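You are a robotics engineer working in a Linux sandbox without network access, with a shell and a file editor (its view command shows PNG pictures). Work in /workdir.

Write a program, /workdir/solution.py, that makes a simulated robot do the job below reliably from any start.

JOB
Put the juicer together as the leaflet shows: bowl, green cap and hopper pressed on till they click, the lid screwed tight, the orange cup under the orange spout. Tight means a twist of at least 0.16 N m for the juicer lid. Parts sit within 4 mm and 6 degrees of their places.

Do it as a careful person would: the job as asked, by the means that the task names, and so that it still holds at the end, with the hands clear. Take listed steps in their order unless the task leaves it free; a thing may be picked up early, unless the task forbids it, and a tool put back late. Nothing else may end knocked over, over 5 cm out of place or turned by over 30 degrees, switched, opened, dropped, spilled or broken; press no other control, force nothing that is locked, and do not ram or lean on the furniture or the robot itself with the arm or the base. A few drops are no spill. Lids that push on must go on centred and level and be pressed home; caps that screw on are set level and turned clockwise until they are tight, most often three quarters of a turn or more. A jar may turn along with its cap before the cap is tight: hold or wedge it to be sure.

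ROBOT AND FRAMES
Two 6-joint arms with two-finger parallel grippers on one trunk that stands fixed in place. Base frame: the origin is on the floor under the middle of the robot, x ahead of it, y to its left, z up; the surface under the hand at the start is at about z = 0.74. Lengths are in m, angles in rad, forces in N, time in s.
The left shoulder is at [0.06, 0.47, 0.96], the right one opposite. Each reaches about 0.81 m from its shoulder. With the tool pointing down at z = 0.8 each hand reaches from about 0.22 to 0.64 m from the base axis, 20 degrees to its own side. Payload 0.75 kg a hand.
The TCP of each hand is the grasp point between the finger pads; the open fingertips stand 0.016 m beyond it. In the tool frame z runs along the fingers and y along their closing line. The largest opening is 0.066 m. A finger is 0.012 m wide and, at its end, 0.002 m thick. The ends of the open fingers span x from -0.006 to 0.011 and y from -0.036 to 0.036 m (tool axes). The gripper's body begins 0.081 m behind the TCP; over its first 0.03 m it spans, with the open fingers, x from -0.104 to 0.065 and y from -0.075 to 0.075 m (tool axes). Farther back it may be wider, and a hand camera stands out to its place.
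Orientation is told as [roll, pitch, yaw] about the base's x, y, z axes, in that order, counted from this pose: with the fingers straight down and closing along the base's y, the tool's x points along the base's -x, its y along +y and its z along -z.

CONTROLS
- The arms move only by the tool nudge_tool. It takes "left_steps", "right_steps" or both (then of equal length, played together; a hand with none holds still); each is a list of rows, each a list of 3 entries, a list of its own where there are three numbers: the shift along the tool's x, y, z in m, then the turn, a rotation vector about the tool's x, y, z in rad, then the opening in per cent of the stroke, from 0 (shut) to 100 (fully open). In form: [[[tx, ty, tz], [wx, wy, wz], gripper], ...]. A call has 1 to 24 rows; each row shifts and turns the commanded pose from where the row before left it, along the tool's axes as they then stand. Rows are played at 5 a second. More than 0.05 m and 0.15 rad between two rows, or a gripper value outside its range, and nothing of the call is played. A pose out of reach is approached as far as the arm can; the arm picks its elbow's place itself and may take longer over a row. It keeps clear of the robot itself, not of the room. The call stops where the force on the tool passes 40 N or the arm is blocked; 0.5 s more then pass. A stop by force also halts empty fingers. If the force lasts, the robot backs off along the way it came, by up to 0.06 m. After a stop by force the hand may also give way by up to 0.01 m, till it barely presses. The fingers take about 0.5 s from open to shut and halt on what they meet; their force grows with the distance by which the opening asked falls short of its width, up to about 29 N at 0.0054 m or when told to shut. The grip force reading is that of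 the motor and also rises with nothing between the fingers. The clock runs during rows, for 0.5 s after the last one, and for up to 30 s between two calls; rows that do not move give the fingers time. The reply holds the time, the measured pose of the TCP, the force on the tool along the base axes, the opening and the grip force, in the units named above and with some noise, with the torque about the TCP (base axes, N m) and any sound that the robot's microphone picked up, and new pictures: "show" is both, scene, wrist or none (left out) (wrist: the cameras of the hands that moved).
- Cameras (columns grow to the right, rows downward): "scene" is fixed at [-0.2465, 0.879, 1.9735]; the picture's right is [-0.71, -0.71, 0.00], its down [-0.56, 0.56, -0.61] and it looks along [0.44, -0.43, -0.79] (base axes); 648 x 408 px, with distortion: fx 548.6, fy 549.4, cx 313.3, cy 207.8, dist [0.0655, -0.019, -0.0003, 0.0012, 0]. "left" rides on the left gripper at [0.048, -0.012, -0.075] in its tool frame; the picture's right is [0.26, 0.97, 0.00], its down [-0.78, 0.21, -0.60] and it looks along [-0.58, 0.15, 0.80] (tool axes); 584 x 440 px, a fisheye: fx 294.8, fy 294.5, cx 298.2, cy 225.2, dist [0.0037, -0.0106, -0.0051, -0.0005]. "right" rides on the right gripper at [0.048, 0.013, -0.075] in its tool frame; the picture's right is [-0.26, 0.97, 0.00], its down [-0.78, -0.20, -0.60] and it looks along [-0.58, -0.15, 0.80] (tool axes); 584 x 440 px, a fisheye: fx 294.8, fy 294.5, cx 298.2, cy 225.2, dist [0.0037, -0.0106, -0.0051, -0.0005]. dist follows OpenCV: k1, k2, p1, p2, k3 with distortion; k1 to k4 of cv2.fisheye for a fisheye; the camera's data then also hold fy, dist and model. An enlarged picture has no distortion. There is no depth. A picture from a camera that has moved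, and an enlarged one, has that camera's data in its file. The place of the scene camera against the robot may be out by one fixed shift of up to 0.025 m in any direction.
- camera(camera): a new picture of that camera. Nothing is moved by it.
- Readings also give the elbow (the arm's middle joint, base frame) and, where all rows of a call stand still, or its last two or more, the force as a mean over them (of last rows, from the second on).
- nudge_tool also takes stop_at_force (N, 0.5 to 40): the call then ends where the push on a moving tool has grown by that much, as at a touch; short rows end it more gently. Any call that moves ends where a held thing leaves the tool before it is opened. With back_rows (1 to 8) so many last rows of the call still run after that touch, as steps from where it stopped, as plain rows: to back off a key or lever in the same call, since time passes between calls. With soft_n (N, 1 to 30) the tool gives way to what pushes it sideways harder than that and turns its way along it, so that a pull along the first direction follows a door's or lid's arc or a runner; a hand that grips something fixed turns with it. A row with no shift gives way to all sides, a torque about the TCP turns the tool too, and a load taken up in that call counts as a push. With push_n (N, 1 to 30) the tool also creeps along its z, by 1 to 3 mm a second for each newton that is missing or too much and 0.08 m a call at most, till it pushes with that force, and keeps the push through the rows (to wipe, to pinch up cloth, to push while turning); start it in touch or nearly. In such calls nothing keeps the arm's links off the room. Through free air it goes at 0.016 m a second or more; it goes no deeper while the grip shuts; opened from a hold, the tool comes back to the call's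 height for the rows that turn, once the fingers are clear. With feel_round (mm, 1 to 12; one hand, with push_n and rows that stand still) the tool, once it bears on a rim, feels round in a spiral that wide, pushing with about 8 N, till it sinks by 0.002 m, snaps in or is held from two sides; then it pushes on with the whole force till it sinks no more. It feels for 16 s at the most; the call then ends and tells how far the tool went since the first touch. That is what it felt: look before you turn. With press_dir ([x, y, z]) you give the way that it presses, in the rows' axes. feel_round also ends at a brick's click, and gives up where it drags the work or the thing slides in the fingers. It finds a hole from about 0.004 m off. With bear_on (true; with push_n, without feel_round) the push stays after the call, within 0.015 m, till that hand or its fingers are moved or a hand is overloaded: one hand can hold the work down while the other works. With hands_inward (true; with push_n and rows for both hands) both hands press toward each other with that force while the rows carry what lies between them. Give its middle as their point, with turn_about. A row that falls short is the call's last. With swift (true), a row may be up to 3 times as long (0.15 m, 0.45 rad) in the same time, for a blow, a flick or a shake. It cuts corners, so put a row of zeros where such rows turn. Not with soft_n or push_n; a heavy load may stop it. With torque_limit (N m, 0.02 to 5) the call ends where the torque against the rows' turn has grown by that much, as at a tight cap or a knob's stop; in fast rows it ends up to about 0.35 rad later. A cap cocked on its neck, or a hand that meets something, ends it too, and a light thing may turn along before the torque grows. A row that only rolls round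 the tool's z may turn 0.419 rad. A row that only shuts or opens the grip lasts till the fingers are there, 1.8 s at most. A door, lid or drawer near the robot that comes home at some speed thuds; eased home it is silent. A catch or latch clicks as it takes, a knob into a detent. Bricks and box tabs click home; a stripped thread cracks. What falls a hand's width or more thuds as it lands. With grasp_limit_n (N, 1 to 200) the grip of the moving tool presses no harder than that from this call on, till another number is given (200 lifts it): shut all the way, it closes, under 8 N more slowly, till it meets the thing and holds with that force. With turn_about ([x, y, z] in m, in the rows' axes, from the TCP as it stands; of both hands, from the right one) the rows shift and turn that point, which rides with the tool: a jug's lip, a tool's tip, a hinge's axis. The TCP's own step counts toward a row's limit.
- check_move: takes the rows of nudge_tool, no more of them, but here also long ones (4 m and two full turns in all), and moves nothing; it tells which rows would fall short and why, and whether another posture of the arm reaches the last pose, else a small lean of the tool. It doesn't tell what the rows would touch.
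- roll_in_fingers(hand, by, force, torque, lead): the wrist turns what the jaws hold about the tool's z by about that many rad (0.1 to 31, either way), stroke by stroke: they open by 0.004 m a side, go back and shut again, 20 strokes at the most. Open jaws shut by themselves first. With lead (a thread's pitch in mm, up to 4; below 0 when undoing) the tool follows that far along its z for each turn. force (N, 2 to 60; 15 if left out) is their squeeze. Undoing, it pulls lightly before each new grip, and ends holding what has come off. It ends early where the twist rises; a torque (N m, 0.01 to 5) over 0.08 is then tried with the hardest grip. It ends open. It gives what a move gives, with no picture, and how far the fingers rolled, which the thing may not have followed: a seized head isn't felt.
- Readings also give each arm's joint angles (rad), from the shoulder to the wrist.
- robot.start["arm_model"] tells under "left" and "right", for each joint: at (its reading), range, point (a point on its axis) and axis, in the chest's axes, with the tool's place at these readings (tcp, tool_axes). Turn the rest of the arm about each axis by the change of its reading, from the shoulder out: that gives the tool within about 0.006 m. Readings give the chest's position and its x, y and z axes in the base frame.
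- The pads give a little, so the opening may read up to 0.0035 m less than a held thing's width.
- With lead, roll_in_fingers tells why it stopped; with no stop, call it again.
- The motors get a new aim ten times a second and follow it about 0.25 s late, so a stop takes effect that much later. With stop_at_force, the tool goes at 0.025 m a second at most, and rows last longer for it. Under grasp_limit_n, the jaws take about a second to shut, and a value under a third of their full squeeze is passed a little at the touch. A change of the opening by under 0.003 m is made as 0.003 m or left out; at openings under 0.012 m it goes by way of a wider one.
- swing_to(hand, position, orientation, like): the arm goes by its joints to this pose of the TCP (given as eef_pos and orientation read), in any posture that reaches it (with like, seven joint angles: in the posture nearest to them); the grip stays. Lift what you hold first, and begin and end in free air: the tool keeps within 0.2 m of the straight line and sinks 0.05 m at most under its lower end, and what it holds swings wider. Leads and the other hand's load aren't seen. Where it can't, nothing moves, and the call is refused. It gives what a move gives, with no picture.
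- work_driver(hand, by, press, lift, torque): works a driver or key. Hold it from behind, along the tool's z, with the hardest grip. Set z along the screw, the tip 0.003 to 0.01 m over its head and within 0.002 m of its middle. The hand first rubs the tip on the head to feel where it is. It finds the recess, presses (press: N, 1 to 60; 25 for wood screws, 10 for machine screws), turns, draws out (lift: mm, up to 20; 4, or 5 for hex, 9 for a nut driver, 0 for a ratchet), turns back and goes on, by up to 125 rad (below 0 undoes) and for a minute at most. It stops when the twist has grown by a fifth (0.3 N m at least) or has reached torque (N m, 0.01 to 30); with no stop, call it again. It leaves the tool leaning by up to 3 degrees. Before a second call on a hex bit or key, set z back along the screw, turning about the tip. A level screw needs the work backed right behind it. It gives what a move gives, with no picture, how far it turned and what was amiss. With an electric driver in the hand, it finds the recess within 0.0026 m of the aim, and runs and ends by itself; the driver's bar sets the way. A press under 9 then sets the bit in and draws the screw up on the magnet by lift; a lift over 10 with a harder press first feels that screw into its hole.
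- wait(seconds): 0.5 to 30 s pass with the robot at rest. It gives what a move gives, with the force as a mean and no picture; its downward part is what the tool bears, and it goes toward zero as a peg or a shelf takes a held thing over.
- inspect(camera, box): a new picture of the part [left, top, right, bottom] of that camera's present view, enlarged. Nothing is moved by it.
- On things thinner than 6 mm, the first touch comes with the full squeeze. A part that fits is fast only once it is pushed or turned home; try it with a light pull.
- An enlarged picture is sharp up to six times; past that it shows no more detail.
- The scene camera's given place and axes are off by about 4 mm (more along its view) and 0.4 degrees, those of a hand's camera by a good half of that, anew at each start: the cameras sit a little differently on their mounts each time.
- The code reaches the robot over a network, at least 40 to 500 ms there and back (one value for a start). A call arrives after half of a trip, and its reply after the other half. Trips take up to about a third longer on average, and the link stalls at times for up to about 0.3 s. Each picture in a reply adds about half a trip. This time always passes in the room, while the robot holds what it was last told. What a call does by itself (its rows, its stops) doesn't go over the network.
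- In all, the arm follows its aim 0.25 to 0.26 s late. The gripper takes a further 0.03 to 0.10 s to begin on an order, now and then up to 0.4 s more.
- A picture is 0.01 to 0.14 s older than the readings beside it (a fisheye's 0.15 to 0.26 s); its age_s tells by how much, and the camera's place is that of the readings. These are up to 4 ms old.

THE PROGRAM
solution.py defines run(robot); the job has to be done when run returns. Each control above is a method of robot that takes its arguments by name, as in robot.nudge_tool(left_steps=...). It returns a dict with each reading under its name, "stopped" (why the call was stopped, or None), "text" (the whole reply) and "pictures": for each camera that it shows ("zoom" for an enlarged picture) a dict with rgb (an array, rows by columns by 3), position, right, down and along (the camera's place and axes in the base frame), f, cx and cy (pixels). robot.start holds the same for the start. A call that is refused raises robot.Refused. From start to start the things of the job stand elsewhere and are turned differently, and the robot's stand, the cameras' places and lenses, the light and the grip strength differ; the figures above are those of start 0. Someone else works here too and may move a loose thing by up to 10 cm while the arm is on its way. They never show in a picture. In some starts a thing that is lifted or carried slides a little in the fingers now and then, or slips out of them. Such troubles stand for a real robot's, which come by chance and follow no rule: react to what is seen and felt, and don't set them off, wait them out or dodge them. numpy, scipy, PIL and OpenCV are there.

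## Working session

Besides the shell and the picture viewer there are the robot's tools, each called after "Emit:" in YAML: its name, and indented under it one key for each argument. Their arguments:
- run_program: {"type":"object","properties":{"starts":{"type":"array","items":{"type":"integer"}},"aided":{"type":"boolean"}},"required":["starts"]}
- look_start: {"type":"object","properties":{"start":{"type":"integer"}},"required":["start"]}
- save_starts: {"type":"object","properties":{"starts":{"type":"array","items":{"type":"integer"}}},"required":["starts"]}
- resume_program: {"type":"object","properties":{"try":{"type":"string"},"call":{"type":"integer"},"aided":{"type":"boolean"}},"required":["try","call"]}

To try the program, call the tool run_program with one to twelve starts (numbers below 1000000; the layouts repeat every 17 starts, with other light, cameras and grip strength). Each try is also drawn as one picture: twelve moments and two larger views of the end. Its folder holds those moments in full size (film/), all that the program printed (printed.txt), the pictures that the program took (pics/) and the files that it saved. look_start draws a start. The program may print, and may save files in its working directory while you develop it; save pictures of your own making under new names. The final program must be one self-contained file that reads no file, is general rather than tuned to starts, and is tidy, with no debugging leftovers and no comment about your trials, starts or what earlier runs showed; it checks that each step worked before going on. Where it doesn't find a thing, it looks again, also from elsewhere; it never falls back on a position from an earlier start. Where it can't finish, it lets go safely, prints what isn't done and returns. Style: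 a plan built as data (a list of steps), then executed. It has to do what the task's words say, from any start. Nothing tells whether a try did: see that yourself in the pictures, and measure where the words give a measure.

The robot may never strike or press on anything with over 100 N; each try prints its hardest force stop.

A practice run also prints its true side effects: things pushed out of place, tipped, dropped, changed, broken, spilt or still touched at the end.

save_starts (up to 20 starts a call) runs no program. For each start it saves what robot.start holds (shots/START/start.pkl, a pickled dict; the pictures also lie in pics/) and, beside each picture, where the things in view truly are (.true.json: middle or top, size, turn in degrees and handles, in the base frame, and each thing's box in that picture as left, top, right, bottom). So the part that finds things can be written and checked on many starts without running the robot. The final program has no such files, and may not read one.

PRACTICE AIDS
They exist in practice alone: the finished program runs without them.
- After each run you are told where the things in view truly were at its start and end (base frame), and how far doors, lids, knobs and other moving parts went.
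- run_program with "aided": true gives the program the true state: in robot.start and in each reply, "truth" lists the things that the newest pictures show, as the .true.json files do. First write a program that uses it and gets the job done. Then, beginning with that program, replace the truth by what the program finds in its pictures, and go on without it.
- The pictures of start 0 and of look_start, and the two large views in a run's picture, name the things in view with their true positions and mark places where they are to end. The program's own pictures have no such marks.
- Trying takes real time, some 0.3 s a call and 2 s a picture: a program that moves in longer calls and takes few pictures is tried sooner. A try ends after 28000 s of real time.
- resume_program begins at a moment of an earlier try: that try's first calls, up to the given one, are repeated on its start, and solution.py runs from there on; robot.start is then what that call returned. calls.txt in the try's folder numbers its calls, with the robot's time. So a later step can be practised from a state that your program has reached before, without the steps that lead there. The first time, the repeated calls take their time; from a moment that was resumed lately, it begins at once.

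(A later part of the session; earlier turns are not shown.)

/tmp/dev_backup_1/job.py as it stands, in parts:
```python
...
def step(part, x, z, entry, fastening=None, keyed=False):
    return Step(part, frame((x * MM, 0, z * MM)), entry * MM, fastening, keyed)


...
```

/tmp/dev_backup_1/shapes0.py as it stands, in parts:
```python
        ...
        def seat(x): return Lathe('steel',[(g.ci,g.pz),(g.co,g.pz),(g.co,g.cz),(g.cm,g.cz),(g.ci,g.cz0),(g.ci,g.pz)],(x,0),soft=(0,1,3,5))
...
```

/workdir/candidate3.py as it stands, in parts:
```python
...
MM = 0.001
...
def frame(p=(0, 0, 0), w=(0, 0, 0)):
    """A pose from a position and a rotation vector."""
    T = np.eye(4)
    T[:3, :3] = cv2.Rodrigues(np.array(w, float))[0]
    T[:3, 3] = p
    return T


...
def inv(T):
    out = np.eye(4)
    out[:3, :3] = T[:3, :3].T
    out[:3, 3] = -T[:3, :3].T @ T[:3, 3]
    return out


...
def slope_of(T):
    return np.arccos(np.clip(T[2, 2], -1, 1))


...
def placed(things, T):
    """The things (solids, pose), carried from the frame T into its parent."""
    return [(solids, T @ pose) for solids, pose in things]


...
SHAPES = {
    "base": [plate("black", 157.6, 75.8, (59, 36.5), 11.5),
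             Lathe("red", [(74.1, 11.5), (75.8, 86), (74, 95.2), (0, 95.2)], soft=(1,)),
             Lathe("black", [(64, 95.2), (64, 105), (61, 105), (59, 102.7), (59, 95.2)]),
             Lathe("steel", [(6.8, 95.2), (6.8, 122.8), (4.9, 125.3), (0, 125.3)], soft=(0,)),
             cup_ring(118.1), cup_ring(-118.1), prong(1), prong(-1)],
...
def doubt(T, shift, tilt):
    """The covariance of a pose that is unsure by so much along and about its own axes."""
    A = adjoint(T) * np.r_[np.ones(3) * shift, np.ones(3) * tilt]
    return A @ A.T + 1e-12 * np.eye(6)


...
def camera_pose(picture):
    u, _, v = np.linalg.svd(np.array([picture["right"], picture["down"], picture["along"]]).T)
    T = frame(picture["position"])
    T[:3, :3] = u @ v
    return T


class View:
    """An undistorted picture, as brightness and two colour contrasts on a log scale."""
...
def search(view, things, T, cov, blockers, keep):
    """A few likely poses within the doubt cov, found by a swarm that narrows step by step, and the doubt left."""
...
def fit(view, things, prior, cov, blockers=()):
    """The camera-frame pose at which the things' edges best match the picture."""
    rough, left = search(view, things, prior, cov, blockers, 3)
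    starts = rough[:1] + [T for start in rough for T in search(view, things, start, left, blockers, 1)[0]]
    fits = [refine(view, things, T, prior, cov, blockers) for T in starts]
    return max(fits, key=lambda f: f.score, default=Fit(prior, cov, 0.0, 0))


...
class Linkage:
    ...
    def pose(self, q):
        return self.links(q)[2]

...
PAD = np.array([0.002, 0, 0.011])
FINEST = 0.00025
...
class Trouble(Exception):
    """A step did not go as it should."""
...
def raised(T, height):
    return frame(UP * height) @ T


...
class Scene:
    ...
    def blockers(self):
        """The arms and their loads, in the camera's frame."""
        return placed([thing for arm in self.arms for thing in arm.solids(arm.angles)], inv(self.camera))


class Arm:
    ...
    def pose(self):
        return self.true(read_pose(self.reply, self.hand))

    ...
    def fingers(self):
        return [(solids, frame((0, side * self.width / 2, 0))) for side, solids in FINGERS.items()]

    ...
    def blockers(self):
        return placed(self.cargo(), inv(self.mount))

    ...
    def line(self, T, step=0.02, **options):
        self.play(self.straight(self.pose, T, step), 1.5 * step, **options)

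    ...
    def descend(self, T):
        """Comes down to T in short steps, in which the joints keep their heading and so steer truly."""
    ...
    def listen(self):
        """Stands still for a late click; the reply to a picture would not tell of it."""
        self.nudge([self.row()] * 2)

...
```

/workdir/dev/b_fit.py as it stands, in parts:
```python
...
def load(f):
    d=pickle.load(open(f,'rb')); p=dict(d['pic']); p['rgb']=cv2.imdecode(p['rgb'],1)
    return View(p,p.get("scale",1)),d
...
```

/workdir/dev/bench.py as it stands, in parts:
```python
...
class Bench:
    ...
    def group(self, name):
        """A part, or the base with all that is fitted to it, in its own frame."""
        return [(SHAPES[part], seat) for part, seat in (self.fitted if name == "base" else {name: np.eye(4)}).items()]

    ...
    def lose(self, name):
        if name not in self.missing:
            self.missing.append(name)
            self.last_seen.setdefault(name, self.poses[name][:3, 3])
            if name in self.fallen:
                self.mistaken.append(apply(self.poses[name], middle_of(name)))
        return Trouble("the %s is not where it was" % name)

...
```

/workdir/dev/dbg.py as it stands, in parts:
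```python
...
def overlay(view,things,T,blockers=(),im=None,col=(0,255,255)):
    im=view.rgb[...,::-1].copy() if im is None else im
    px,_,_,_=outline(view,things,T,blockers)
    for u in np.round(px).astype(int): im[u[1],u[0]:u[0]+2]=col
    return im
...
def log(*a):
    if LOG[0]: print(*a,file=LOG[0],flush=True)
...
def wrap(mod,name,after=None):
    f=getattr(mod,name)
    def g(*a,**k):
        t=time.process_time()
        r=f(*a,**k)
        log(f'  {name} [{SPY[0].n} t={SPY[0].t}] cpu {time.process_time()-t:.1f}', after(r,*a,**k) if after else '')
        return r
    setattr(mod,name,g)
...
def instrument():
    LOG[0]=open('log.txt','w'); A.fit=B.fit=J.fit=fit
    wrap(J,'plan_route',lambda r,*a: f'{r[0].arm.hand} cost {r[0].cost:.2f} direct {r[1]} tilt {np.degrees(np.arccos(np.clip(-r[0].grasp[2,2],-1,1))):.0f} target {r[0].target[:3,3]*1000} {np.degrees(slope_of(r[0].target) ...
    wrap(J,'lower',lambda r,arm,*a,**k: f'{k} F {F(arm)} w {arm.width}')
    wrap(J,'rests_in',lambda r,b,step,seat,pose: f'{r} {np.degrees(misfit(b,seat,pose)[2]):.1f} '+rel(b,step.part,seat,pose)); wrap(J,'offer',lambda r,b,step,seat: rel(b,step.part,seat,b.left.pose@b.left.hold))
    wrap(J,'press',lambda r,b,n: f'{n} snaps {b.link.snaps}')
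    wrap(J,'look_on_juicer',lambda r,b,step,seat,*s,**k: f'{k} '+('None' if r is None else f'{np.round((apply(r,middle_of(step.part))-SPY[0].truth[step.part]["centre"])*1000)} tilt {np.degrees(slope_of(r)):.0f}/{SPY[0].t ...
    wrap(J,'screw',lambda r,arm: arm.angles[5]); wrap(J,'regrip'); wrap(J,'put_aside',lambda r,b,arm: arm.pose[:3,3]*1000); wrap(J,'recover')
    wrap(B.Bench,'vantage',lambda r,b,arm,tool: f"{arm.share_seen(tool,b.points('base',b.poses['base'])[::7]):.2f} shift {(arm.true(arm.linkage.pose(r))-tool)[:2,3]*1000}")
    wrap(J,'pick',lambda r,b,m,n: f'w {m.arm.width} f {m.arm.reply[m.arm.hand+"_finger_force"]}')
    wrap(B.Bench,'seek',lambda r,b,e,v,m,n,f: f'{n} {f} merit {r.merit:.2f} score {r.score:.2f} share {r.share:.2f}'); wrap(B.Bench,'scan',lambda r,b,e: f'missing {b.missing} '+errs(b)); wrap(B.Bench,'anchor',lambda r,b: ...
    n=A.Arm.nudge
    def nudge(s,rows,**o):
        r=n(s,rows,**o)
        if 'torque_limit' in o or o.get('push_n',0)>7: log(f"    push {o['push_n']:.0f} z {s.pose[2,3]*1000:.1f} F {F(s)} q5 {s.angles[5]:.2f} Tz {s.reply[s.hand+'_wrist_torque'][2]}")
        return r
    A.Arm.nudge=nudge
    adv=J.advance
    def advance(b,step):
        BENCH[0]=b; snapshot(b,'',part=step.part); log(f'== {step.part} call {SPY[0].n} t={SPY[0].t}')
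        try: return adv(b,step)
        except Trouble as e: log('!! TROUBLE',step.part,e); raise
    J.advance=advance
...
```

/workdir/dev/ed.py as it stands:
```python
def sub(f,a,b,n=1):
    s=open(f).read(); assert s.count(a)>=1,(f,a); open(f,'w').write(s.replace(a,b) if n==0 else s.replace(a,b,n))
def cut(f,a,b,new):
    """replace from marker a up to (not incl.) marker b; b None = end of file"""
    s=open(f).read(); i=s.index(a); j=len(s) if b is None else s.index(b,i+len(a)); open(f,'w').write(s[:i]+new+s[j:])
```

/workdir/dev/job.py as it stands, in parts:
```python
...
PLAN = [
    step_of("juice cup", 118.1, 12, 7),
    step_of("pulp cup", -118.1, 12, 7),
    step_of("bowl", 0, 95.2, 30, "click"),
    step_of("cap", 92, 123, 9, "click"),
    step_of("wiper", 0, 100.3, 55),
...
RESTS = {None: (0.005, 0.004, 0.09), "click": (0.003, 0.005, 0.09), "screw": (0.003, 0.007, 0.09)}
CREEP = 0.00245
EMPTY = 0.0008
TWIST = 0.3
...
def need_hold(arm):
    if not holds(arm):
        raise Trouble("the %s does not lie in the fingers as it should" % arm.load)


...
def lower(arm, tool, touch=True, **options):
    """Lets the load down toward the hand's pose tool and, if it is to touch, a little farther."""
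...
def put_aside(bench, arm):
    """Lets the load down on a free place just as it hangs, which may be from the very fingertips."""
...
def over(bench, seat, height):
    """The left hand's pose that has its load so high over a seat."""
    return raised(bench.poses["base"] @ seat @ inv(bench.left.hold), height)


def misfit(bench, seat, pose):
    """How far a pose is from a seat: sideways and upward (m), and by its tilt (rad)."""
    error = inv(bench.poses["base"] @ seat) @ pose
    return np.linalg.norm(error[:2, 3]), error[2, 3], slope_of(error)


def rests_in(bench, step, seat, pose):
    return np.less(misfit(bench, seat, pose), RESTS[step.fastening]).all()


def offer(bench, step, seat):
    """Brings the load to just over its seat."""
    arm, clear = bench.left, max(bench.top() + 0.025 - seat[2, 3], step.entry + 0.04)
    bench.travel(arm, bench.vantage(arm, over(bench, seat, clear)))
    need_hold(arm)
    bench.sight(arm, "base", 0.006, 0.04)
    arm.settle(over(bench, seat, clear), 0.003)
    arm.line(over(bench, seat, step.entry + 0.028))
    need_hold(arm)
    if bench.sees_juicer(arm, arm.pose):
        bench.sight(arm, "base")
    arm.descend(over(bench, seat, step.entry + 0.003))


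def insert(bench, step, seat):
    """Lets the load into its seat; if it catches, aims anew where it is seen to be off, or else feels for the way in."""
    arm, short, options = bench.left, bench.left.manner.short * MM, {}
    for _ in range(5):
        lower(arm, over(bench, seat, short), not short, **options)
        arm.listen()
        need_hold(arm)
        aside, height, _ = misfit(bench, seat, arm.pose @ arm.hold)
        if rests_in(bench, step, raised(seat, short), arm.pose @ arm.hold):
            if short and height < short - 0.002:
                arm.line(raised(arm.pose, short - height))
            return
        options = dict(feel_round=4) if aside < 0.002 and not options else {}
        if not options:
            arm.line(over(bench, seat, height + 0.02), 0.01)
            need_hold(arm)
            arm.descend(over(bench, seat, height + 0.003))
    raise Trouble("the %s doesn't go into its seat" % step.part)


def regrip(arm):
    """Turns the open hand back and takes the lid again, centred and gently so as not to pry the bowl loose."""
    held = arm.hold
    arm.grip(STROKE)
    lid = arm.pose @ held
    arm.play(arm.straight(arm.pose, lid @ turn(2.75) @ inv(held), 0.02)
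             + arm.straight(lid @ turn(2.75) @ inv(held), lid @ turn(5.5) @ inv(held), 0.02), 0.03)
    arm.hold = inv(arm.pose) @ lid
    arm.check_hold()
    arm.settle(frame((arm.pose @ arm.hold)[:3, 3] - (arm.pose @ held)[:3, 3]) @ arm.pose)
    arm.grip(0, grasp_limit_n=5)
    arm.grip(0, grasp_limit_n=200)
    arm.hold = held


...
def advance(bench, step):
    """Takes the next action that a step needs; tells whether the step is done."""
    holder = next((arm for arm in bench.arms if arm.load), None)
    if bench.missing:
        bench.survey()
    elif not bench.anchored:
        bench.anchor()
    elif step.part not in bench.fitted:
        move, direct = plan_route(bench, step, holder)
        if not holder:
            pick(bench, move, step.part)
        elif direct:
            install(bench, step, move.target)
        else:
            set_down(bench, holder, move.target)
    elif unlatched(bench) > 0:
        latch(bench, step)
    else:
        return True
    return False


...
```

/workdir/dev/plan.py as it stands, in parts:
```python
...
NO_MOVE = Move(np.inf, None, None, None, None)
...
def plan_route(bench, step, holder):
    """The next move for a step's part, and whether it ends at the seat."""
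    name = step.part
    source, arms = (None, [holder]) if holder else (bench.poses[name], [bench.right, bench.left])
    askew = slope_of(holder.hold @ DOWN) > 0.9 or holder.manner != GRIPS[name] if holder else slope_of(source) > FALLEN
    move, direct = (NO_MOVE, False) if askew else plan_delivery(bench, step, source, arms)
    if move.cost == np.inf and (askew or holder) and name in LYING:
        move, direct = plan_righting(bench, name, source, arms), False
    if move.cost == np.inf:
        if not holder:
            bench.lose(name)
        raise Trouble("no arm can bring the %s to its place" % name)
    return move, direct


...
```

Emit:
resume_program:
  try: "076_start206"
  call: 202

```text
start 206: the program ran to its end; ended at 296 s after 0 calls; force stops 0; side effects: jc valve is still touched; picture: runs/081_start206/film.png
truly, at the start (base frame, m): juicer base middle [0.397, 0.1, 0.802], turned -90.0 degrees; juice cup middle [0.241, -0.283, 0.779], turned 111.0 degrees; pulp cup middle [0.368, -0.376, 0.779], turned 58.0 degrees; wiper frame middle [0.543, 0.502, 0.775], turned -5.0 degrees; juicer strainer middle [0.364, -0.256, 0.782], turned -95.0 degrees; juicer auger middle [0.253, -0.415, 0.787], turned -158.0 degrees; food pusher middle [0.245, 0.027, 0.786], turned -33.0 degrees; juicer bowl middle [0.28, 0.401, 0.77], turned -74.0 degrees; drip stop cap middle [0.271, 0.176, 0.751], turned 21.0 degrees; juicer lid middle [0.472, 0.345, 0.792], turned -176.0 degrees; juicer hopper middle [0.522, -0.228, 0.758], turned -106.0 degrees
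truly, at the end (base frame, m): juicer base middle [0.397, 0.1, 0.802], turned -90.0 degrees; juice cup middle [0.397, -0.019, 0.791], turned 154.0 degrees; pulp cup middle [0.398, 0.217, 0.791], turned -1.0 degrees; wiper frame middle [0.543, 0.502, 0.775], turned -5.0 degrees; juicer strainer middle [0.364, -0.256, 0.782], turned -95.0 degrees; juicer auger middle [0.253, -0.415, 0.787], turned -158.0 degrees; food pusher middle [0.245, 0.027, 0.786], turned -33.0 degrees; juicer bowl middle [0.409, 0.097, 0.865], turned -90.0 degrees; drip stop cap middle [0.396, 0.006, 0.886], turned 141.0 degrees; juicer lid middle [0.472, 0.345, 0.792], turned -176.0 degrees; juicer hopper middle [0.522, -0.228, 0.758], turned -106.0 degrees; juicer leaflet middle [0.706, 0.141, 0.873], turned -96.0 degrees
t: 296.3
left_eef_pos: [0.3961, 0.0047, 0.8923]
left_orientation: [0.0, -0.019, -1.618]
left_wrist_force: [-5.2, 7.0, -0.9]
left_wrist_torque: [0.04, -0.04, 0.0]
left_gripper_width: 0.0215
left_finger_force: 7.1
left_joint angles: [0.941, 0.894, 0.0, 0.709, 0.012, 1.524, -0.679]
left_elbow: [0.22, 0.251, 1.1009]
left joints allow a turn about the tool's z of: [2.269, -3.665]
```

Emit:
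resume_program:
  try: "076_start206"
  call: 203

```text
start 206: the program ran to its end; ended at 299 s after 0 calls; force stops 0; side effects: jc valve is still touched; picture: runs/082_start206/film.png
truly, at the start (base frame, m): juicer base middle [0.397, 0.1, 0.802], turned -90.0 degrees; juice cup middle [0.241, -0.283, 0.779], turned 111.0 degrees; pulp cup middle [0.368, -0.376, 0.779], turned 58.0 degrees; wiper frame middle [0.543, 0.502, 0.775], turned -5.0 degrees; juicer strainer middle [0.364, -0.256, 0.782], turned -95.0 degrees; juicer auger middle [0.253, -0.415, 0.787], turned -158.0 degrees; food pusher middle [0.245, 0.027, 0.786], turned -33.0 degrees; juicer bowl middle [0.28, 0.401, 0.77], turned -74.0 degrees; drip stop cap middle [0.271, 0.176, 0.751], turned 21.0 degrees; juicer lid middle [0.472, 0.345, 0.792], turned -176.0 degrees; juicer hopper middle [0.522, -0.228, 0.758], turned -106.0 degrees
truly, at the end (base frame, m): juicer base middle [0.397, 0.1, 0.802], turned -90.0 degrees; juice cup middle [0.397, -0.019, 0.791], turned 154.0 degrees; pulp cup middle [0.398, 0.217, 0.791], turned -1.0 degrees; wiper frame middle [0.543, 0.502, 0.775], turned -5.0 degrees; juicer strainer middle [0.364, -0.256, 0.782], turned -95.0 degrees; juicer auger middle [0.253, -0.415, 0.787], turned -158.0 degrees; food pusher middle [0.245, 0.027, 0.786], turned -33.0 degrees; juicer bowl middle [0.409, 0.097, 0.865], turned -90.0 degrees; drip stop cap middle [0.397, 0.002, 0.88], turned 151.0 degrees; juicer lid middle [0.472, 0.345, 0.792], turned -176.0 degrees; juicer hopper middle [0.522, -0.228, 0.758], turned -106.0 degrees; juicer leaflet middle [0.706, 0.141, 0.873], turned -96.0 degrees
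t: 298.8
left_eef_pos: [0.3974, 0.0016, 0.8848]
left_orientation: [0.007, -0.035, -1.618]
left_wrist_force: [1.1, -3.1, 6.5]
left_mean force: [0.87, -2.3, 5.04]
left_wrist_torque: [0.17, 0.12, 0.0]
left_gripper_width: 0.0215
left_finger_force: 6.5
left_joint angles: [0.941, 0.897, 0.0, 0.728, 0.016, 1.485, -0.679]
left_elbow: [0.22, 0.2512, 1.101]
left joints allow a turn about the tool's z of: [2.269, -3.665]
```

```bash
cd /workdir; cp candidate3.py solution.py; cd runs/076_start206/pics; python - <<'E'
import json
for n in (223,224,240,241):
    d=json.load(open(f'{n}_zoom.json')); print(n,{k:d[k] for k in d if k in('position','along','age_s')})
E
```

```text
223 {'position': [0.3865, 0.0567, 0.9891], 'along': [0.1272, -0.5892, -0.7979], 'age_s': 0.222}
224 {'position': [0.3864, 0.0567, 0.9891], 'along': [0.1272, -0.5893, -0.7978], 'age_s': 0.24}
240 {'position': [0.3864, 0.0533, 0.955], 'along': [0.1273, -0.61, -0.7821], 'age_s': 0.235}
241 {'position': [0.3864, 0.0533, 0.955], 'along': [0.1273, -0.61, -0.7822], 'age_s': 0.236}
```

```bash
cd /workdir/runs; python - <<'E'
import glob,re,numpy as np,collections
D=collections.defaultdict(list)
for f in sorted(glob.glob('0[5-7]*_start*/log.txt')):
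    n=int(f[:3])
    if n<53: continue
    L=open(f).read().split('\n')
    for i,l in enumerate(L):
        m=re.search(r'offer .*REL (.*) est \[(.*?)\] true \[(.*?)\]',l)
        if m:
            e=np.array(m[2].split(),float); t=np.array(m[3].split(),float)
            nx=next((x for x in L[i:] if 'rests_in' in x),'')
            D[m[1]].append((np.hypot(*e[:2]),np.hypot(*t[:2]),'True' in nx,f[:13],e[2]))
for k,v in D.items():
    a=np.array([x[:2] for x in v]); print(k,len(v),'est pct',np.percentile(a[:,0],[50,80,95,100]).round(1),'true',np.percentile(a[:,1],[50,80,95,100]).round(1),'fails',[(round(x[0],1),round(x[1],1),x[3]) for x in v if not x[2]])
print([(round(x[0],1),round(x[1],1),x[3]) for x in D['cap']])
E
cat ../dev/ed.py
```

```text
strainer 23 est pct [0.8 1.2 1.7 1.8] true [1.4 2.2 3.1 3.2] fails [(np.float64(1.8), np.float64(2.0), '058_start80/l')]
auger 22 est pct [0.9 1.5 1.8 2.2] true [1.8 2.7 3.2 4.1] fails []
juice cup 23 est pct [1.2 2.  2.7 3.3] true [1.9 2.7 3.1 3.2] fails []
pulp cup 22 est pct [1.  1.9 3.1 4. ] true [1.2 1.6 3.1 3.7] fails []
bowl 21 est pct [0.6 0.9 1.4 1.8] true [1.5 2.  2.4 3.1] fails []
cap 23 est pct [0.7 0.9 1.6 1.8] true [1.  1.4 2.4 2.5] fails [(np.float64(0.8), np.float64(0.3), '056_start78/l'), (np.float64(0.3), np.float64(0.9), '059_start85/l'), (np.float64(0.6), np.float64(0.5), '059_start93/l'), (np.float64(1.0), np.float64(1.1), '064_start85/l'), (np.float64(0.9), np.float64(0.2), '067_start90/l')]
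wiper 21 est pct [0.7 0.9 1.5 1.9] true [1.  1.  1.4 2.8] fails []
lid 20 est pct [0.8 1.1 1.6 1.8] true [1.4 2.2 2.8 2.8] fails []
hopper 20 est pct [0.7 1.  1.7 1.7] true [1.  1.5 2.1 3. ] fails [(np.float64(0.9), np.float64(1.0), '067_start136/'), (np.float64(1.7), np.float64(3.0), '067_start88/l')]
pusher 20 est pct [0.8 1.  1.2 1.5] true [1.  1.4 2.3 3.6] fails []
[(np.float64(0.8), np.float64(0.3), '056_start78/l'), (np.float64(0.5), np.float64(0.8), '056_start79/l'), (np.float64(1.6), np.float64(2.3), '058_start80/l'), (np.float64(0.5), np.float64(0.7), '058_start81/l'), (np.float64(0.4), np.float64(2.4), '058_start82/l'), (np.float64(0.6), np.float64(1.0), '059_start117/'), (np.float64(0.3), np.float64(0.9), '059_start85/l'), (np.float64(0.8), np.float64(1.3), '059_start92/l'), (np.float64(0.6), np.float64(0.5), '059_start93/l'), (np.float64(0.4), np.float64(0.2), '059_start94/l'), (np.float64(0.7), np.float64(1.4), '059_start99/l'), (np.float64(1.0), np.float64(1.1), '064_start85/l'), (np.float64(0.1), np.float64(1.0), '064_start85/l'), (np.float64(0.8), np.float64(1.0), '066_start85/l'), (np.float64(1.8), np.float64(2.0), '067_start119/'), (np.float64(0.8), np.float64(1.1), '067_start136/'), (np.float64(0.8), np.float64(0.8), '067_start86/l'), (np.float64(1.1), np.float64(0.3), '067_start87/l'), (np.float64(0.4), np.float64(2.5), '067_start88/l'), (np.float64(0.9), np.float64(1.3), '067_start89/l'), (np.float64(0.9), np.float64(0.2), '067_start90/l'), (np.float64(0.4), np.float64(0.5), '067_start91/l'), (np.float64(0.7), np.float64(0.3), '077_start206/')]
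def sub(f,a,b,n=1):
    s=open(f).read(); assert s.count(a)>=1,(f,a); open(f,'w').write(s.replace(a,b) if n==0 else s.replace(a,b,n))
def cut(f,a,b,new):
    """replace from marker a up to (not incl.) marker b; b None = end of file"""
    s=open(f).read(); i=s.index(a); j=len(s) if b is None else s.index(b,i+len(a)); open(f,'w').write(s[:i]+new+s[j:])
```

```bash
cd /workdir/runs; for r in 056_start78 059_start93 067_start90 064_start85 067_start119 058_start80; do echo "#### $r"; sed -n '/== cap/,/== wiper/p' $r/log.txt | sed -n '/offer/,$p' | grep -v -E "^    push|review|vantage" | cut -c1-170 | head -14; done
```

```text
#### 056_start78
  offer [407 t=664.5] cpu 1.8 REL cap est [-0.1  0.8 10.8] true [ 0.2  0.2 11. ] tilt 1
  lower [408 t=667.0] cpu 0.0 {} F [-1.   0.1  8.3] w 0.0212
   [409] check_hold cap 0.93 n=166 d=[-1.  -0.2  0.2] [ 0.2 -0.2  0. ]
  rests_in [409 t=667.0] cpu 0.0 False 0.4 REL cap est [ 0.4 -1.   7. ] true [ 1.2 -0.8  7. ] tilt 1
   [410 t=669.0] {'push_n': 6, 'feel_round': 4} the left tool went since the first touch: [0.0002, 0.0001, -0.0054] | stopped in row 6 (left hand): it sank and bears agai
  lower [410 t=669.0] cpu 0.0 {'feel_round': 4} F [-0.7 -2.   4.1] w 0.0212
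   [411] check_hold cap 0.93 n=165 d=[-0.1 -0.  -0. ] [0. 0. 0.]
  rests_in [411 t=669.0] cpu 0.0 True 0.4 REL cap est [ 0.7 -0.8  1. ] true [ 1.2 -0.8  1. ] tilt 1
   [420] sight base 0.51 n=2054 d=[-0.1 -1.7 -1.1] [-0.4  0.2 -0.2]
   [420] look_on_juicer cap 0.78 n=137 d=[-0.5 -0.4  2.4] [-0.8  0.1 -0. ]
  look_on_juicer [420 t=681.4] cpu 0.8 () [1. 2. 0.] tilt 1/0
  rests_in [420 t=681.4] cpu 0.0 True 0.8 REL cap est [-0.1 -0.6  2.4] true [ 0.8 -1.   2. ] tilt 0
== cap call 420 t=681.4
   [422] sight base 0.60 n=1375 d=[-0.7  6.1 -5.8] [ 1.9 -0.8 -1.2]
#### 059_start93
  offer [191 t=246.4] cpu 1.5 REL cap est [ 0.2  0.6 13.4] true [-0.5 -0.1 14. ] tilt 0
  lower [193 t=251.1] cpu 0.0 {} F [-0.8  0.6  3. ] w 0.0212
   [194] check_hold cap 0.93 n=176 d=[-1.8  0.4  1. ] [0.8 0.1 0.1]
  rests_in [194 t=251.1] cpu 0.0 False 0.8 REL cap est [-0.1 -1.4  6.9] true [-0.5 -1.1  5. ] tilt 1
   [195 t=268.8] {'push_n': 6, 'feel_round': 4} the left tool went since the first touch: [0.0007, 0.0027, -0.0033]
  lower [195 t=268.8] cpu 0.0 {'feel_round': 4} F [ 9.6 -6.6  9.9] w 0.0209
   [196] check_hold cap 0.94 n=179 d=[-3.   0.5  3.1] [-0.7  1.2  0. ]
  rests_in [196 t=268.8] cpu 0.0 True 0.9 REL cap est [-1.  -1.   1.2] true [-1.5 -0.1  1. ] tilt 1
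   [200 t=275.3] {'push_n': 16} heard: snap
== cap call 202 t=279.9
== wiper call 202 t=279.9
#### 067_start90
  offer [178 t=268.6] cpu 1.2 REL cap est [-0.9 -0.3 11.8] true [-0.2 -0.1 12. ] tilt 0
  lower [180 t=273.3] cpu 0.0 {} F [ 0.3  1.3 12. ] w 0.0209
   [181] check_hold cap 0.82 n=173 d=[-2.1  0.2  1.8] [0.2 5.8 0. ]
  rests_in [181 t=273.3] cpu 0.0 False 5.4 REL cap est [0.4 0.7 2.3] true [ 0.8 -1.1  0. ] tilt 6
   [182 t=276.5] {'push_n': 6.0, 'feel_round': 4} the left tool went since the first touch: [-0.0004, 0.0008, -0.0012] | heard: snap | stopped in row 5 (left hand): it sa
  lower [182 t=276.5] cpu 0.0 {'feel_round': 4} F [-4.2  2.4 -0.9] w 0.0209
   [183] check_hold cap 0.82 n=172 d=[ 0.9 -0.1  0.9] [-0.2 -5.7 -0. ]
  rests_in [183 t=276.5] cpu 0.0 True 0.1 REL cap est [-0.2  0.8  1.5] true [-0.2 -0.1  0. ] tilt 0
== cap call 192 t=291.8
== wiper call 192 t=291.8
#### 064_start85
  offer [179 t=300.0] cpu 1.5 REL cap est [ 1.   0.1 26.4] true [ 1.1  0.  26. ] tilt 0
  lower [180 t=303.8] cpu 0.0 {} F [ 3.  -0.3  6. ] w 0.0216
   [181] check_hold cap 0.58 n=178 d=[0.5 1.8 3.5] [ 9.4 -3.8  0.1]
   [182] check_hold cap 0.88 n=171 d=[0.7 2.6 2.7] [20.1 -6.1 -0.1]
  rests_in [182 t=303.8] cpu 0.0 False 20.8 REL cap est [-0.9  0.1  4.9] true [ 3.1  0.  -1. ] tilt 21
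   [183 t=313.2] {'push_n': np.float64(6.0), 'feel_round': 4} the left tool went since the first touch: [-0.0001, 0.0, -0.0041] | stopped in row 7 (left hand): it sank an
  lower [183 t=313.2] cpu 0.0 {'feel_round': 4} F [ 3.4 -2.4  8.1] w 0.0216
   [184] check_hold cap 0.87 n=180 d=[0.2 1.1 3.4] [-10.7   4.2  -0. ]
  rests_in [184 t=313.2] cpu 0.0 False 9.7 REL cap est [-0.8  0.   4. ] true [1.1 0.  1. ] tilt 10
   [186] check_hold cap 0.89 n=171 d=[-0.  -0.1 -0. ] [-0.2  0.  -0. ]
  lower [196 t=330.9] cpu 0.0 {} F [-2.1  0.9  3.7] w 0.0209
   [197] check_hold cap 0.46 n=167 d=[ 0.6 -2.   1.2] [-1.9 -7.9 -0.1]
   [198] check_hold cap 0.49 n=172 d=[ 0.8 -2.   1.3] [-1.7 -9.  -0.1]
   [198] check_hold cap 0.90 n=171 d=[0.8 2.7 1.1] [ 4.6 -3.7 -0.1]
#### 067_start119
  offer [204 t=331.1] cpu 1.3 REL cap est [-1.3  1.2  9.2] true [-1.9  0.7  9. ] tilt 1
  lower [205 t=333.6] cpu 0.0 {} F [ 6.1 -3.6 11.8] w 0.021
   [206] check_hold cap 0.89 n=172 d=[0.1 1.5 1.3] [ 3.9 -0.8 -0. ]
  rests_in [206 t=333.6] cpu 0.0 True 4.0 REL cap est [-0.3  0.3  2. ] true [ 0.1 -0.3 -0. ] tilt 2
   [214 t=348.3] {} left hand out of reach, approached as far as the arm can: row 1 (row 1: the arm can't take that pose from this posture; short by 0.0 m and 0.07 rad)
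   [216] sight base 0.72 n=1495 d=[-1.   0.6  0.6] [-0.   0.2 -0.1]
   [216] look_on_juicer cap 0.70 n=95 d=[-0.2  0.4  1.5] [-0.3  0.3  0. ]
  look_on_juicer [216 t=350.6] cpu 0.5 {} [-1. -1.  2.] tilt 0/0
  rests_in [216 t=350.6] cpu 0.0 True 0.4 REL cap est [-0.4 -0.2  1.5] true [-0.9 -0.3 -0. ] tilt 0
== cap call 216 t=350.6
   [218] sight base 0.71 n=1533 d=[ 0.2 -0.4  0.3] [-0.1 -0.1 -0. ]
  press [231 t=374.0] cpu 0.6 cap snaps 1
   [232] sight base 0.73 n=1545 d=[0.1 0.2 0. ] [ 0. -0.  0.]
   [232] look_on_juicer cap 0.81 n=84 d=[-0.2  0.2  1.3] [-0.5  0.9  0. ]
#### 058_start80
  offer [249 t=370.1] cpu 1.5 REL cap est [ 0.4  1.6 11.5] true [ 1.1  2.  12. ] tilt 1
  lower [250 t=372.5] cpu 0.0 {} F [-7.8  2.6  4. ] w 0.0214
   [251] check_hold cap 0.86 n=178 d=[-0.4  1.   2.2] [0.7 0.1 0. ]
  rests_in [251 t=372.5] cpu 0.0 True 0.2 REL cap est [-0.1  0.5  2.5] true [1.1 1.  1. ] tilt 0
   [257 t=381.9] {'push_n': 24} heard: snap
== cap call 259 t=385.2
== wiper call 259 t=385.2
```

```bash
cd /workdir/dev; cat off.py | head -50; cat ../runs/076_start206/pics/224_zoom.json; grep -n -A22 "^class View" vis.py; grep -n -A8 "^def doubt" *.py | head -30
```

```text
import dbg,pickle,time
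from dbg import *
class R: 
    Refused=Exception
    def __init__(s,k=None): s.start=pickle.load(open(f'/workdir/shots/{k}/start.pkl','rb')) if k is not None else None
def load(run,n):
    return dbg.restore(R(),f'/workdir/runs/{run}/s/{n:03d}.pkl')[0]
{"position": [0.3864, 0.0567, 0.9891], "right": [0.9759, 0.2179, -0.0053], "down": [0.177, -0.778, 0.6028], "along": [0.1272, -0.5893, -0.7978], "f": 306.8, "cx": 218.8, "cy": 490.2, "age_s": 0.24}42:class View:
43-    """An undistorted picture, as brightness and two colour contrasts on a log scale."""
44-
45-    def __init__(self, picture, scale):
46-        self.f = picture["f"] * scale
47-        self.centre = (np.array([picture["cx"], picture["cy"]]) + 0.5) * scale - 0.5
48-        self.rgb = cv2.resize(picture["rgb"], None, fx=scale, fy=scale, interpolation=cv2.INTER_AREA)
49-        rgb = cv2.GaussianBlur(self.rgb.astype(np.float32), (0, 0), 0.8)
50-        r, g, b = np.log(rgb + 0.2 * np.percentile(rgb, 75) + 3).transpose(2, 0, 1)
51-        self.colour = np.dstack([(r + g + b) / 3, 2 * (r - b), 2.5 * (g - (r + b) / 2)]).astype(np.float32)
52-        self.size = np.array(self.colour.shape[1::-1])
53-
54-    def project(self, points):
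55-        return points[..., :2] / np.maximum(points[..., 2:], 1e-3) * self.f + self.centre
56-
57-    def shows(self, pixels):
58-        return ((pixels > 2) & (pixels < self.size - 3)).all(-1)
59-
60-    @cached_property
61-    def edge_maps(self):
62-        """Edge strength in eight directions, at half size, for each width of blur."""
63-        small = cv2.GaussianBlur(self.colour, (0, 0), 0.9)[::2, ::2]
64-        gx, gy = (cv2.Sobel(small, -1, *d) / 8 for d in ((1, 0), (0, 1)))
vis.py:12:def doubt(T, shift, tilt):
vis.py-13-    """The covariance of a pose that is unsure by so much along and about its own axes."""
vis.py-14-    A = adjoint(T) * np.r_[np.ones(3) * shift, np.ones(3) * tilt]
vis.py-15-    return A @ A.T + 1e-12 * np.eye(6)
vis.py-16-
vis.py-17-
vis.py-18-def carried(cov, T):
vis.py-19-    """A covariance of small motions, carried from the frame T into its parent."""
vis.py-20-    return adjoint(T) @ cov @ adjoint(T).T
```

```bash
cd /workdir/dev; cat > t_206.py <<'E'
from off import *
import json
from PIL import Image
def pic(n):
    d=json.load(open(f'/workdir/runs/076_start206/pics/{n}_zoom.json')); d['rgb']=np.array(Image.open(f'/workdir/runs/076_start206/pics/{n}_zoom.png').convert('RGB')); return d
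b=load('077_start206',197); arm=b.left
base=frame((0.397,0.1,0.74),(0,0,np.radians(-90)))
p=pic(223); v=View(p,min(1,0.1/p['f']/FINEST)); eye=inv(arm.mount)
cap=vis.fit(v,[(SHAPES['cap'],np.eye(4))],eye@arm.hold,doubt(eye@frame(PAD),0.003,0.05),placed(arm.fingers(),eye)); print('cap',cap.score)
arm.hold=arm.mount@cap.pose
ims=[]
for n in (219,224):
    p=pic(n); v=View(p,min(1,0.2/p['f']/FINEST)); cam=camera_pose(p); prior=inv(cam)@base
    for s in (0.004,0.008):
        f=vis.fit(v,b.group('base'),prior,doubt(np.eye(4),s,s*6),arm.blockers())
        rel=inv(f.pose)@cap.pose; print(n,round(f.score,2),'cap in world by vision',(base@rel)[:3,3]*1000,np.degrees(slope_of(rel)))
    ims.append(cv2.resize(overlay(v,b.group('base'),f.pose,arm.blockers()),(640,640)))
cv2.imwrite('/tmp/m.png',np.hstack(ims))
E
OMP_NUM_THREADS=1 python t_206.py
```

```text
cap 0.7868436494939846
219 0.77 cap in world by vision [418.7  43.7 923.8] 0.3510045680698596
219 0.78 cap in world by vision [418.7  43.7 923.8] 0.3458118748970285
224 0.71 cap in world by vision [396.7   9.3 897. ] 0.6020975476000063
224 0.71 cap in world by vision [396.7   9.3 897.1] 0.6047973522366786
```

```bash
cd /workdir/dev; cp job.py job_c3.bak; cp plan.py plan_c3.bak; python - <<'E'
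from ed import *
sub('job.py','''def offer(bench, step, seat):''','''def line_up(bench, seat, height):
    """Comes down to that height over a seat, and again from above if friction has left the load off its middle."""
    arm = bench.left
    for tries_left in (2, 1, 0):
        arm.descend(over(bench, seat, height))
        if not tries_left or misfit(bench, seat, arm.pose @ arm.hold)[0] < CENTRED:
            return
        arm.line(over(bench, seat, height + 0.02), 0.01)


def offer(bench, step, seat):''')
sub('job.py','''    arm.descend(over(bench, seat, step.entry + 0.003))
''','''    line_up(bench, seat, step.entry + 0.003)
''')
cut('job.py','def insert(','def regrip(','''def insert(bench, step, seat):
    """Lets the load into its seat; if it catches, aims anew where it is seen to be off, or else feels for the way in.

    A load that has swung far in the fingers is drawn out: the hand may have no room to turn after it."""
    arm, short, options, planned = bench.left, bench.left.manner.short * MM, {}, bench.left.hold
    for _ in range(5):
        lower(arm, over(bench, seat, short), not short, **options)
        arm.listen()
        need_hold(arm)
        aside, height, _ = misfit(bench, seat, arm.pose @ arm.hold)
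        if rests_in(bench, step, raised(seat, short), arm.pose @ arm.hold):
            if short and height < short - 0.002:
                arm.line(raised(arm.pose, short - height))
            return
        options = dict(feel_round=4) if aside < 0.002 and not options else {}
        if not options:
            if slope_of(inv(planned) @ arm.hold) > SWUNG:
                break
            arm.line(over(bench, seat, height + 0.02), 0.01)
            need_hold(arm)
            line_up(bench, seat, height + 0.003)
    arm.line(raised(arm.pose, step.entry + 0.02), 0.01)
    raise Trouble("the %s doesn't go into its seat" % step.part)


''')
sub('job.py','CREEP = 0.00245\n','CENTRED, SWUNG = 0.0013, 0.2\nCREEP = 0.00245\n')
sub('job.py','''        elif direct:
''','''        elif move.cost == np.inf:
            put_aside(bench, holder)
        elif direct:
''')
sub('plan.py','''    if move.cost == np.inf:
        if not holder:
            bench.lose(name)
        raise Trouble("no arm''','''    if move.cost == np.inf and not holder:
        bench.lose(name)
        raise Trouble("no arm''')
sub('plan.py','''"""The next move for a step's part, and whether it ends at the seat."""''','''"""The next move for a step's part (NO_MOVE if its hold allows of none), and whether it ends at the seat."""''')
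sub('dbg.py','''wrap(J,'plan_route',lambda r,*a: f''','''wrap(J,'plan_route',lambda r,*a: 'NO MOVE' if r[0].arm is None else f''')
sub('dbg.py','''    wrap(J,'press',''','''    wrap(A.Arm,'descend',lambda r,arm,T: f'left over {(((arm.pose@arm.hold)-(T@arm.hold)) if arm.load else arm.pose-T)[:3,3]*1000}')
    wrap(J,'press',''')
s=open('dbg.py').read()
s+='''
def stage_miss(part,d,nomove=False):
    """first descent of that part ends d m outward; optionally the next plan with the holder finds nothing"""
    _lu=J.line_up; left=[1,nomove]
    def line_up(b,seat,h):
        if b.left.load==part and left[0]:
            left[0]=0; log('STAGED miss'); return _lu(b,seat@frame((d,0,0)),h)
        return _lu(b,seat,h)
    J.line_up=line_up
    _pr=J.plan_route
    def plan_route(b,step,holder):
        if holder and not left[0] and left[1]:
            left[1]=False; return NO_MOVE,False
        return _pr(b,step,holder)
    J.plan_route=plan_route
'''
open('dbg.py','w').write(s)
E
grep -n -A3 "^def slope_of" *.py | head; cd ..; cat > solution.py <<'E'
import sys; sys.path.insert(0,'/workdir/dev')
import dbg
def run(robot):
    dbg.stage_miss('cap',0.004); dbg.PLAN[5:]=[]
    dbg.run(robot,'/workdir/runs/077_start206/s/197.pkl')
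E
```

```text
geo.py:53:def slope_of(T):
geo.py-54-    return np.arccos(np.clip(T[2, 2], -1, 1))
geo.py-55-
geo.py-56-
```

Emit:
resume_program:
  try: "077_start206"
  call: 197
  aided: true

```text
start 206: the program ran to its end; ended at 449 s after 102 calls; force stops 0; side effects: none; picture: runs/083_start206/film.png
truly, at the start (base frame, m): juicer base middle [0.397, 0.1, 0.802], turned -90.0 degrees; juice cup middle [0.241, -0.283, 0.779], turned 111.0 degrees; pulp cup middle [0.368, -0.376, 0.779], turned 58.0 degrees; wiper frame middle [0.543, 0.502, 0.775], turned -5.0 degrees; juicer strainer middle [0.364, -0.256, 0.782], turned -95.0 degrees; juicer auger middle [0.253, -0.415, 0.787], turned -158.0 degrees; food pusher middle [0.245, 0.027, 0.786], turned -33.0 degrees; juicer bowl middle [0.28, 0.401, 0.77], turned -74.0 degrees; drip stop cap middle [0.271, 0.176, 0.751], turned 21.0 degrees; juicer lid middle [0.472, 0.345, 0.792], turned -176.0 degrees; juicer hopper middle [0.522, -0.228, 0.758], turned -106.0 degrees
truly, at the end (base frame, m): juicer base middle [0.394, 0.099, 0.802], turned -91.0 degrees; juice cup middle [0.39, -0.019, 0.791], turned 151.0 degrees; pulp cup middle [0.398, 0.217, 0.791], turned -3.0 degrees; wiper frame middle [0.394, 0.098, 0.875], turned -49.0 degrees; juicer strainer middle [0.423, -0.287, 0.782], turned -95.0 degrees; juicer auger middle [0.253, -0.415, 0.787], turned -158.0 degrees; food pusher middle [0.245, 0.027, 0.786], turned -33.0 degrees; juicer bowl middle [0.406, 0.096, 0.865], turned -91.0 degrees; drip stop cap middle [0.393, 0.007, 0.874], turned -172.0 degrees; juicer lid middle [0.472, 0.345, 0.792], turned -176.0 degrees; juicer hopper middle [0.522, -0.228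, 0.758], turned -106.0 degrees
cap: the left arm was stopped in row 8 (left hand): the arm was blocked
The juicer is put together.
```

```bash
cd /workdir; cp candidate3.py solution.py; d=$(ls -d runs/*_start206 | tail -1); grep -v -E "review|vantage" $d/log.txt | cut -c1-190 | head -70
```

```text
== cap call 197 t=0
  plan_route [197 t=0] cpu 0.2 left cost 1.87 direct True tilt 1 target [397.2   7.7 863. ] 0
   [199] check_hold cap 0.75 n=169 d=[ 0.1 -0.1 -0.1] [-0.3 -0.2  0. ]
   [200] sight base 0.79 n=1531 d=[ 2.2 -0.7 -1.9] [ 0.2  0.  -0. ]
   [203] check_hold cap 0.73 n=169 d=[ 0.2 -0.   0.2] [ 0.  -0.2 -0. ]
   [204] sight base 0.72 n=1692 d=[-0.1  0.1 -0.2] [-0.   0.1  0.1]
STAGED miss
  descend [214 t=315.6] cpu 0.0 left over [-0.   0.8  0.8]
  offer [214 t=315.6] cpu 1.4 REL cap est [-2.   4.2 12.8] true [-1.7  4.  13. ] tilt 0
  lower [215 t=318.3] cpu 0.0 {} F [ 4.3 -4.2  7. ] w 0.0215
   [217] check_hold cap 0.88 n=178 d=[ 0.1 -0.   2.6] [2.3 5.7 0. ]
  rests_in [217 t=319.3] cpu 0.0 False 6.8 REL cap est [-0.3  0.9  3.5] true [-0.7  1.   0. ] tilt 7
   [218 t=336.7] {'push_n': 6.0, 'feel_round': 4} the left tool went since the first touch: [-0.0003, 0.0008, -0.0067]
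  lower [218 t=336.7] cpu 0.0 {'feel_round': 4} F [1.1 0.4 6.5] w 0.0207
   [220] check_hold cap 0.85 n=184 d=[-1.4  0.6  6. ] [-2.5 -6.2 -0. ]
  rests_in [220 t=337.7] cpu 0.0 True 0.8 REL cap est [-0.4  0.8  2.5] true [-0.7 -0.   1. ] tilt 1
    push 8 z 879.4 F [-2.2  6.2  5.8] q5 0.65 Tz 0.07
    push 11 z 879.3 F [ 1.4  0.6 14.9] q5 0.65 Tz 0.05
    push 15 z 879.3 F [ 4.1 -3.9 18.3] q5 0.65 Tz 0.05
    push 19 z 879.4 F [ 4.  -3.9 19. ] q5 0.65 Tz 0.1
    push 23 z 879.6 F [ 4.  -2.1 24.8] q5 0.65 Tz 0.1
    push 27 z 879.7 F [ 4.7 -4.4 28.8] q5 0.65 Tz 0.1
   [230] sight base 0.67 n=1486 d=[-0.3 -0.2  0.1] [-0.1 -0.   0. ]
   [230] look_on_juicer cap 0.84 n=109 d=[0.1 0.2 1.9] [0.4 0.1 0. ]
  look_on_juicer [230 t=352.1] cpu 0.5 {} [ 0. -0. -0.] tilt 0/0
  rests_in [230 t=352.1] cpu 0.0 True 0.4 REL cap est [-0.2  0.   1.9] true [ 0.3 -0.   2. ] tilt 0
== cap call 230 t=352.1
   [231 t=355.1] {} heard: pop | stopped in row 8 (left hand): the arm was blocked; the commanded pose is now the measured one [-4.7, 7.3, -3.4]
!! TROUBLE cap the left arm was stopped in row 8 (left hand): the arm was blocked
  recover [231 t=355.1] cpu 0.0 
== cap call 231 t=355.1
   [233] sight base 0.66 n=1233 d=[ 0.5 -3.4  1.5] [ 0.1 -0.1 -0.5]
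  descend [241 t=366.2] cpu 0.0 left over [0.1 0.7 0.7]
    push 8 z 856.1 F [-1.9  2.6  8.5] q5 -0.01 Tz -0.01
    push 14 z 856.0 F [ 2.2 -2.1 15.4] q5 -0.01 Tz 0.02
    push 20 z 855.9 F [ 2.8 -2.  20.9] q5 -0.01 Tz 0.03
   [245 t=372.9] {'push_n': 24.401081163469698} heard: snap
    push 24 z 855.2 F [ 1.5 -1.4 27.9] q5 -0.01 Tz 0.07
  press [247 t=375.9] cpu 0.7 bowl snaps 2
== cap call 247 t=375.9
   [249] sight base 0.63 n=2096 d=[-1.1 -0.1 -0. ] [ 0.   0.6 -0.1]
  descend [252 t=381.2] cpu 0.0 left over [1.1 1.1 1.4]
    push 8 z 902.7 F [ 0.7 -0.2 10.3] q5 -0.13 Tz -0.01
    push 15 z 902.7 F [ 2.8 -3.1 14.7] q5 -0.13 Tz -0.01
    push 20 z 902.6 F [ 1.8 -1.9 19.9] q5 -0.13 Tz -0.04
   [256 t=387.9] {'push_n': 25.267410961560522} heard: snap
    push 25 z 902.1 F [-1.9  1.4 26. ] q5 -0.13 Tz 0.0
  press [258 t=390.4] cpu 0.6 cap snaps 3
== cap call 258 t=390.4
== wiper call 258 t=390.4
  plan_route [258 t=390.4] cpu 3.0 left cost 2.26 direct True tilt 0 target [397.5  99.6 840.3] 0
   [260] sight wiper 0.84 n=617 d=[2.4 1.3 1.5] [-0.9 -0.5 -0. ]
   [263] sight wiper 0.81 n=839 d=[0.5 0.2 0.4] [ 0. -0. -0.]
   [271] check_hold wiper 0.72 n=748 d=[-2.6  0.  -0.1] [ 0.2 -0.1  1.9]
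  pick [271 t=410.8] cpu 1.2 w 0.0048 f 32.9
== wiper call 271 t=410.8
  plan_route [271 t=410.8] cpu 1.5 left cost 2.09 direct True tilt 0 target [397.5  99.6 840.3] 0
   [273] check_hold wiper 0.74 n=748 d=[-0.2  0.  -0. ] [-0.   0.   0.1]
   [274] sight base 0.68 n=1351 d=[-1.5 -2.7 -2.6] [ 0.2  0.5 -0.3]
   [277] check_hold wiper 0.75 n=747 d=[-0.  0. -0.] [-0. -0.  0.]
   [278] sight base 0.69 n=1448 d=[0.8 0.2 0.5] [ 0.  -0.1 -0.1]
  descend [290 t=432.5] cpu 0.0 left over [-0.9 -0.6  0.9]
  offer [290 t=432.5] cpu 1.7 REL wiper est [-0.9 -0.6 58.9] true [-1.  -1.  58.7] tilt 0
  lower [291 t=437.1] cpu 0.0 {} F [0.3 2.  2.3] w 0.0048
   [293] check_hold wiper 0.70 n=745 d=[-1.2  1.   0.8] [0.9 0.8 0.3]
  rests_in [293 t=438.2] cpu 0.0 True 1.2 REL wiper est [ 0.5  0.1 -5.6] true [ 0.  -2.  -6.3] tilt 1
   [297] sight base 0.52 n=2008 d=[-0.8 -0.6 -0.7] [-0.1  0.5  0.3]
   [297] look_on_juicer wiper 0.84 n=585 d=[ 0.4 -0.5  0.5] [-0.2 -0.3 -0. ]
  look_on_juicer [297 t=442.9] cpu 0.8 {} [3. 1. 1.] tilt 0/0
  rests_in [297 t=442.9] cpu 0.0 True 0.4 REL wiper est [-0.1 -0.6  0.5] true [ 0.  -1.  -0.3] tilt 0
```

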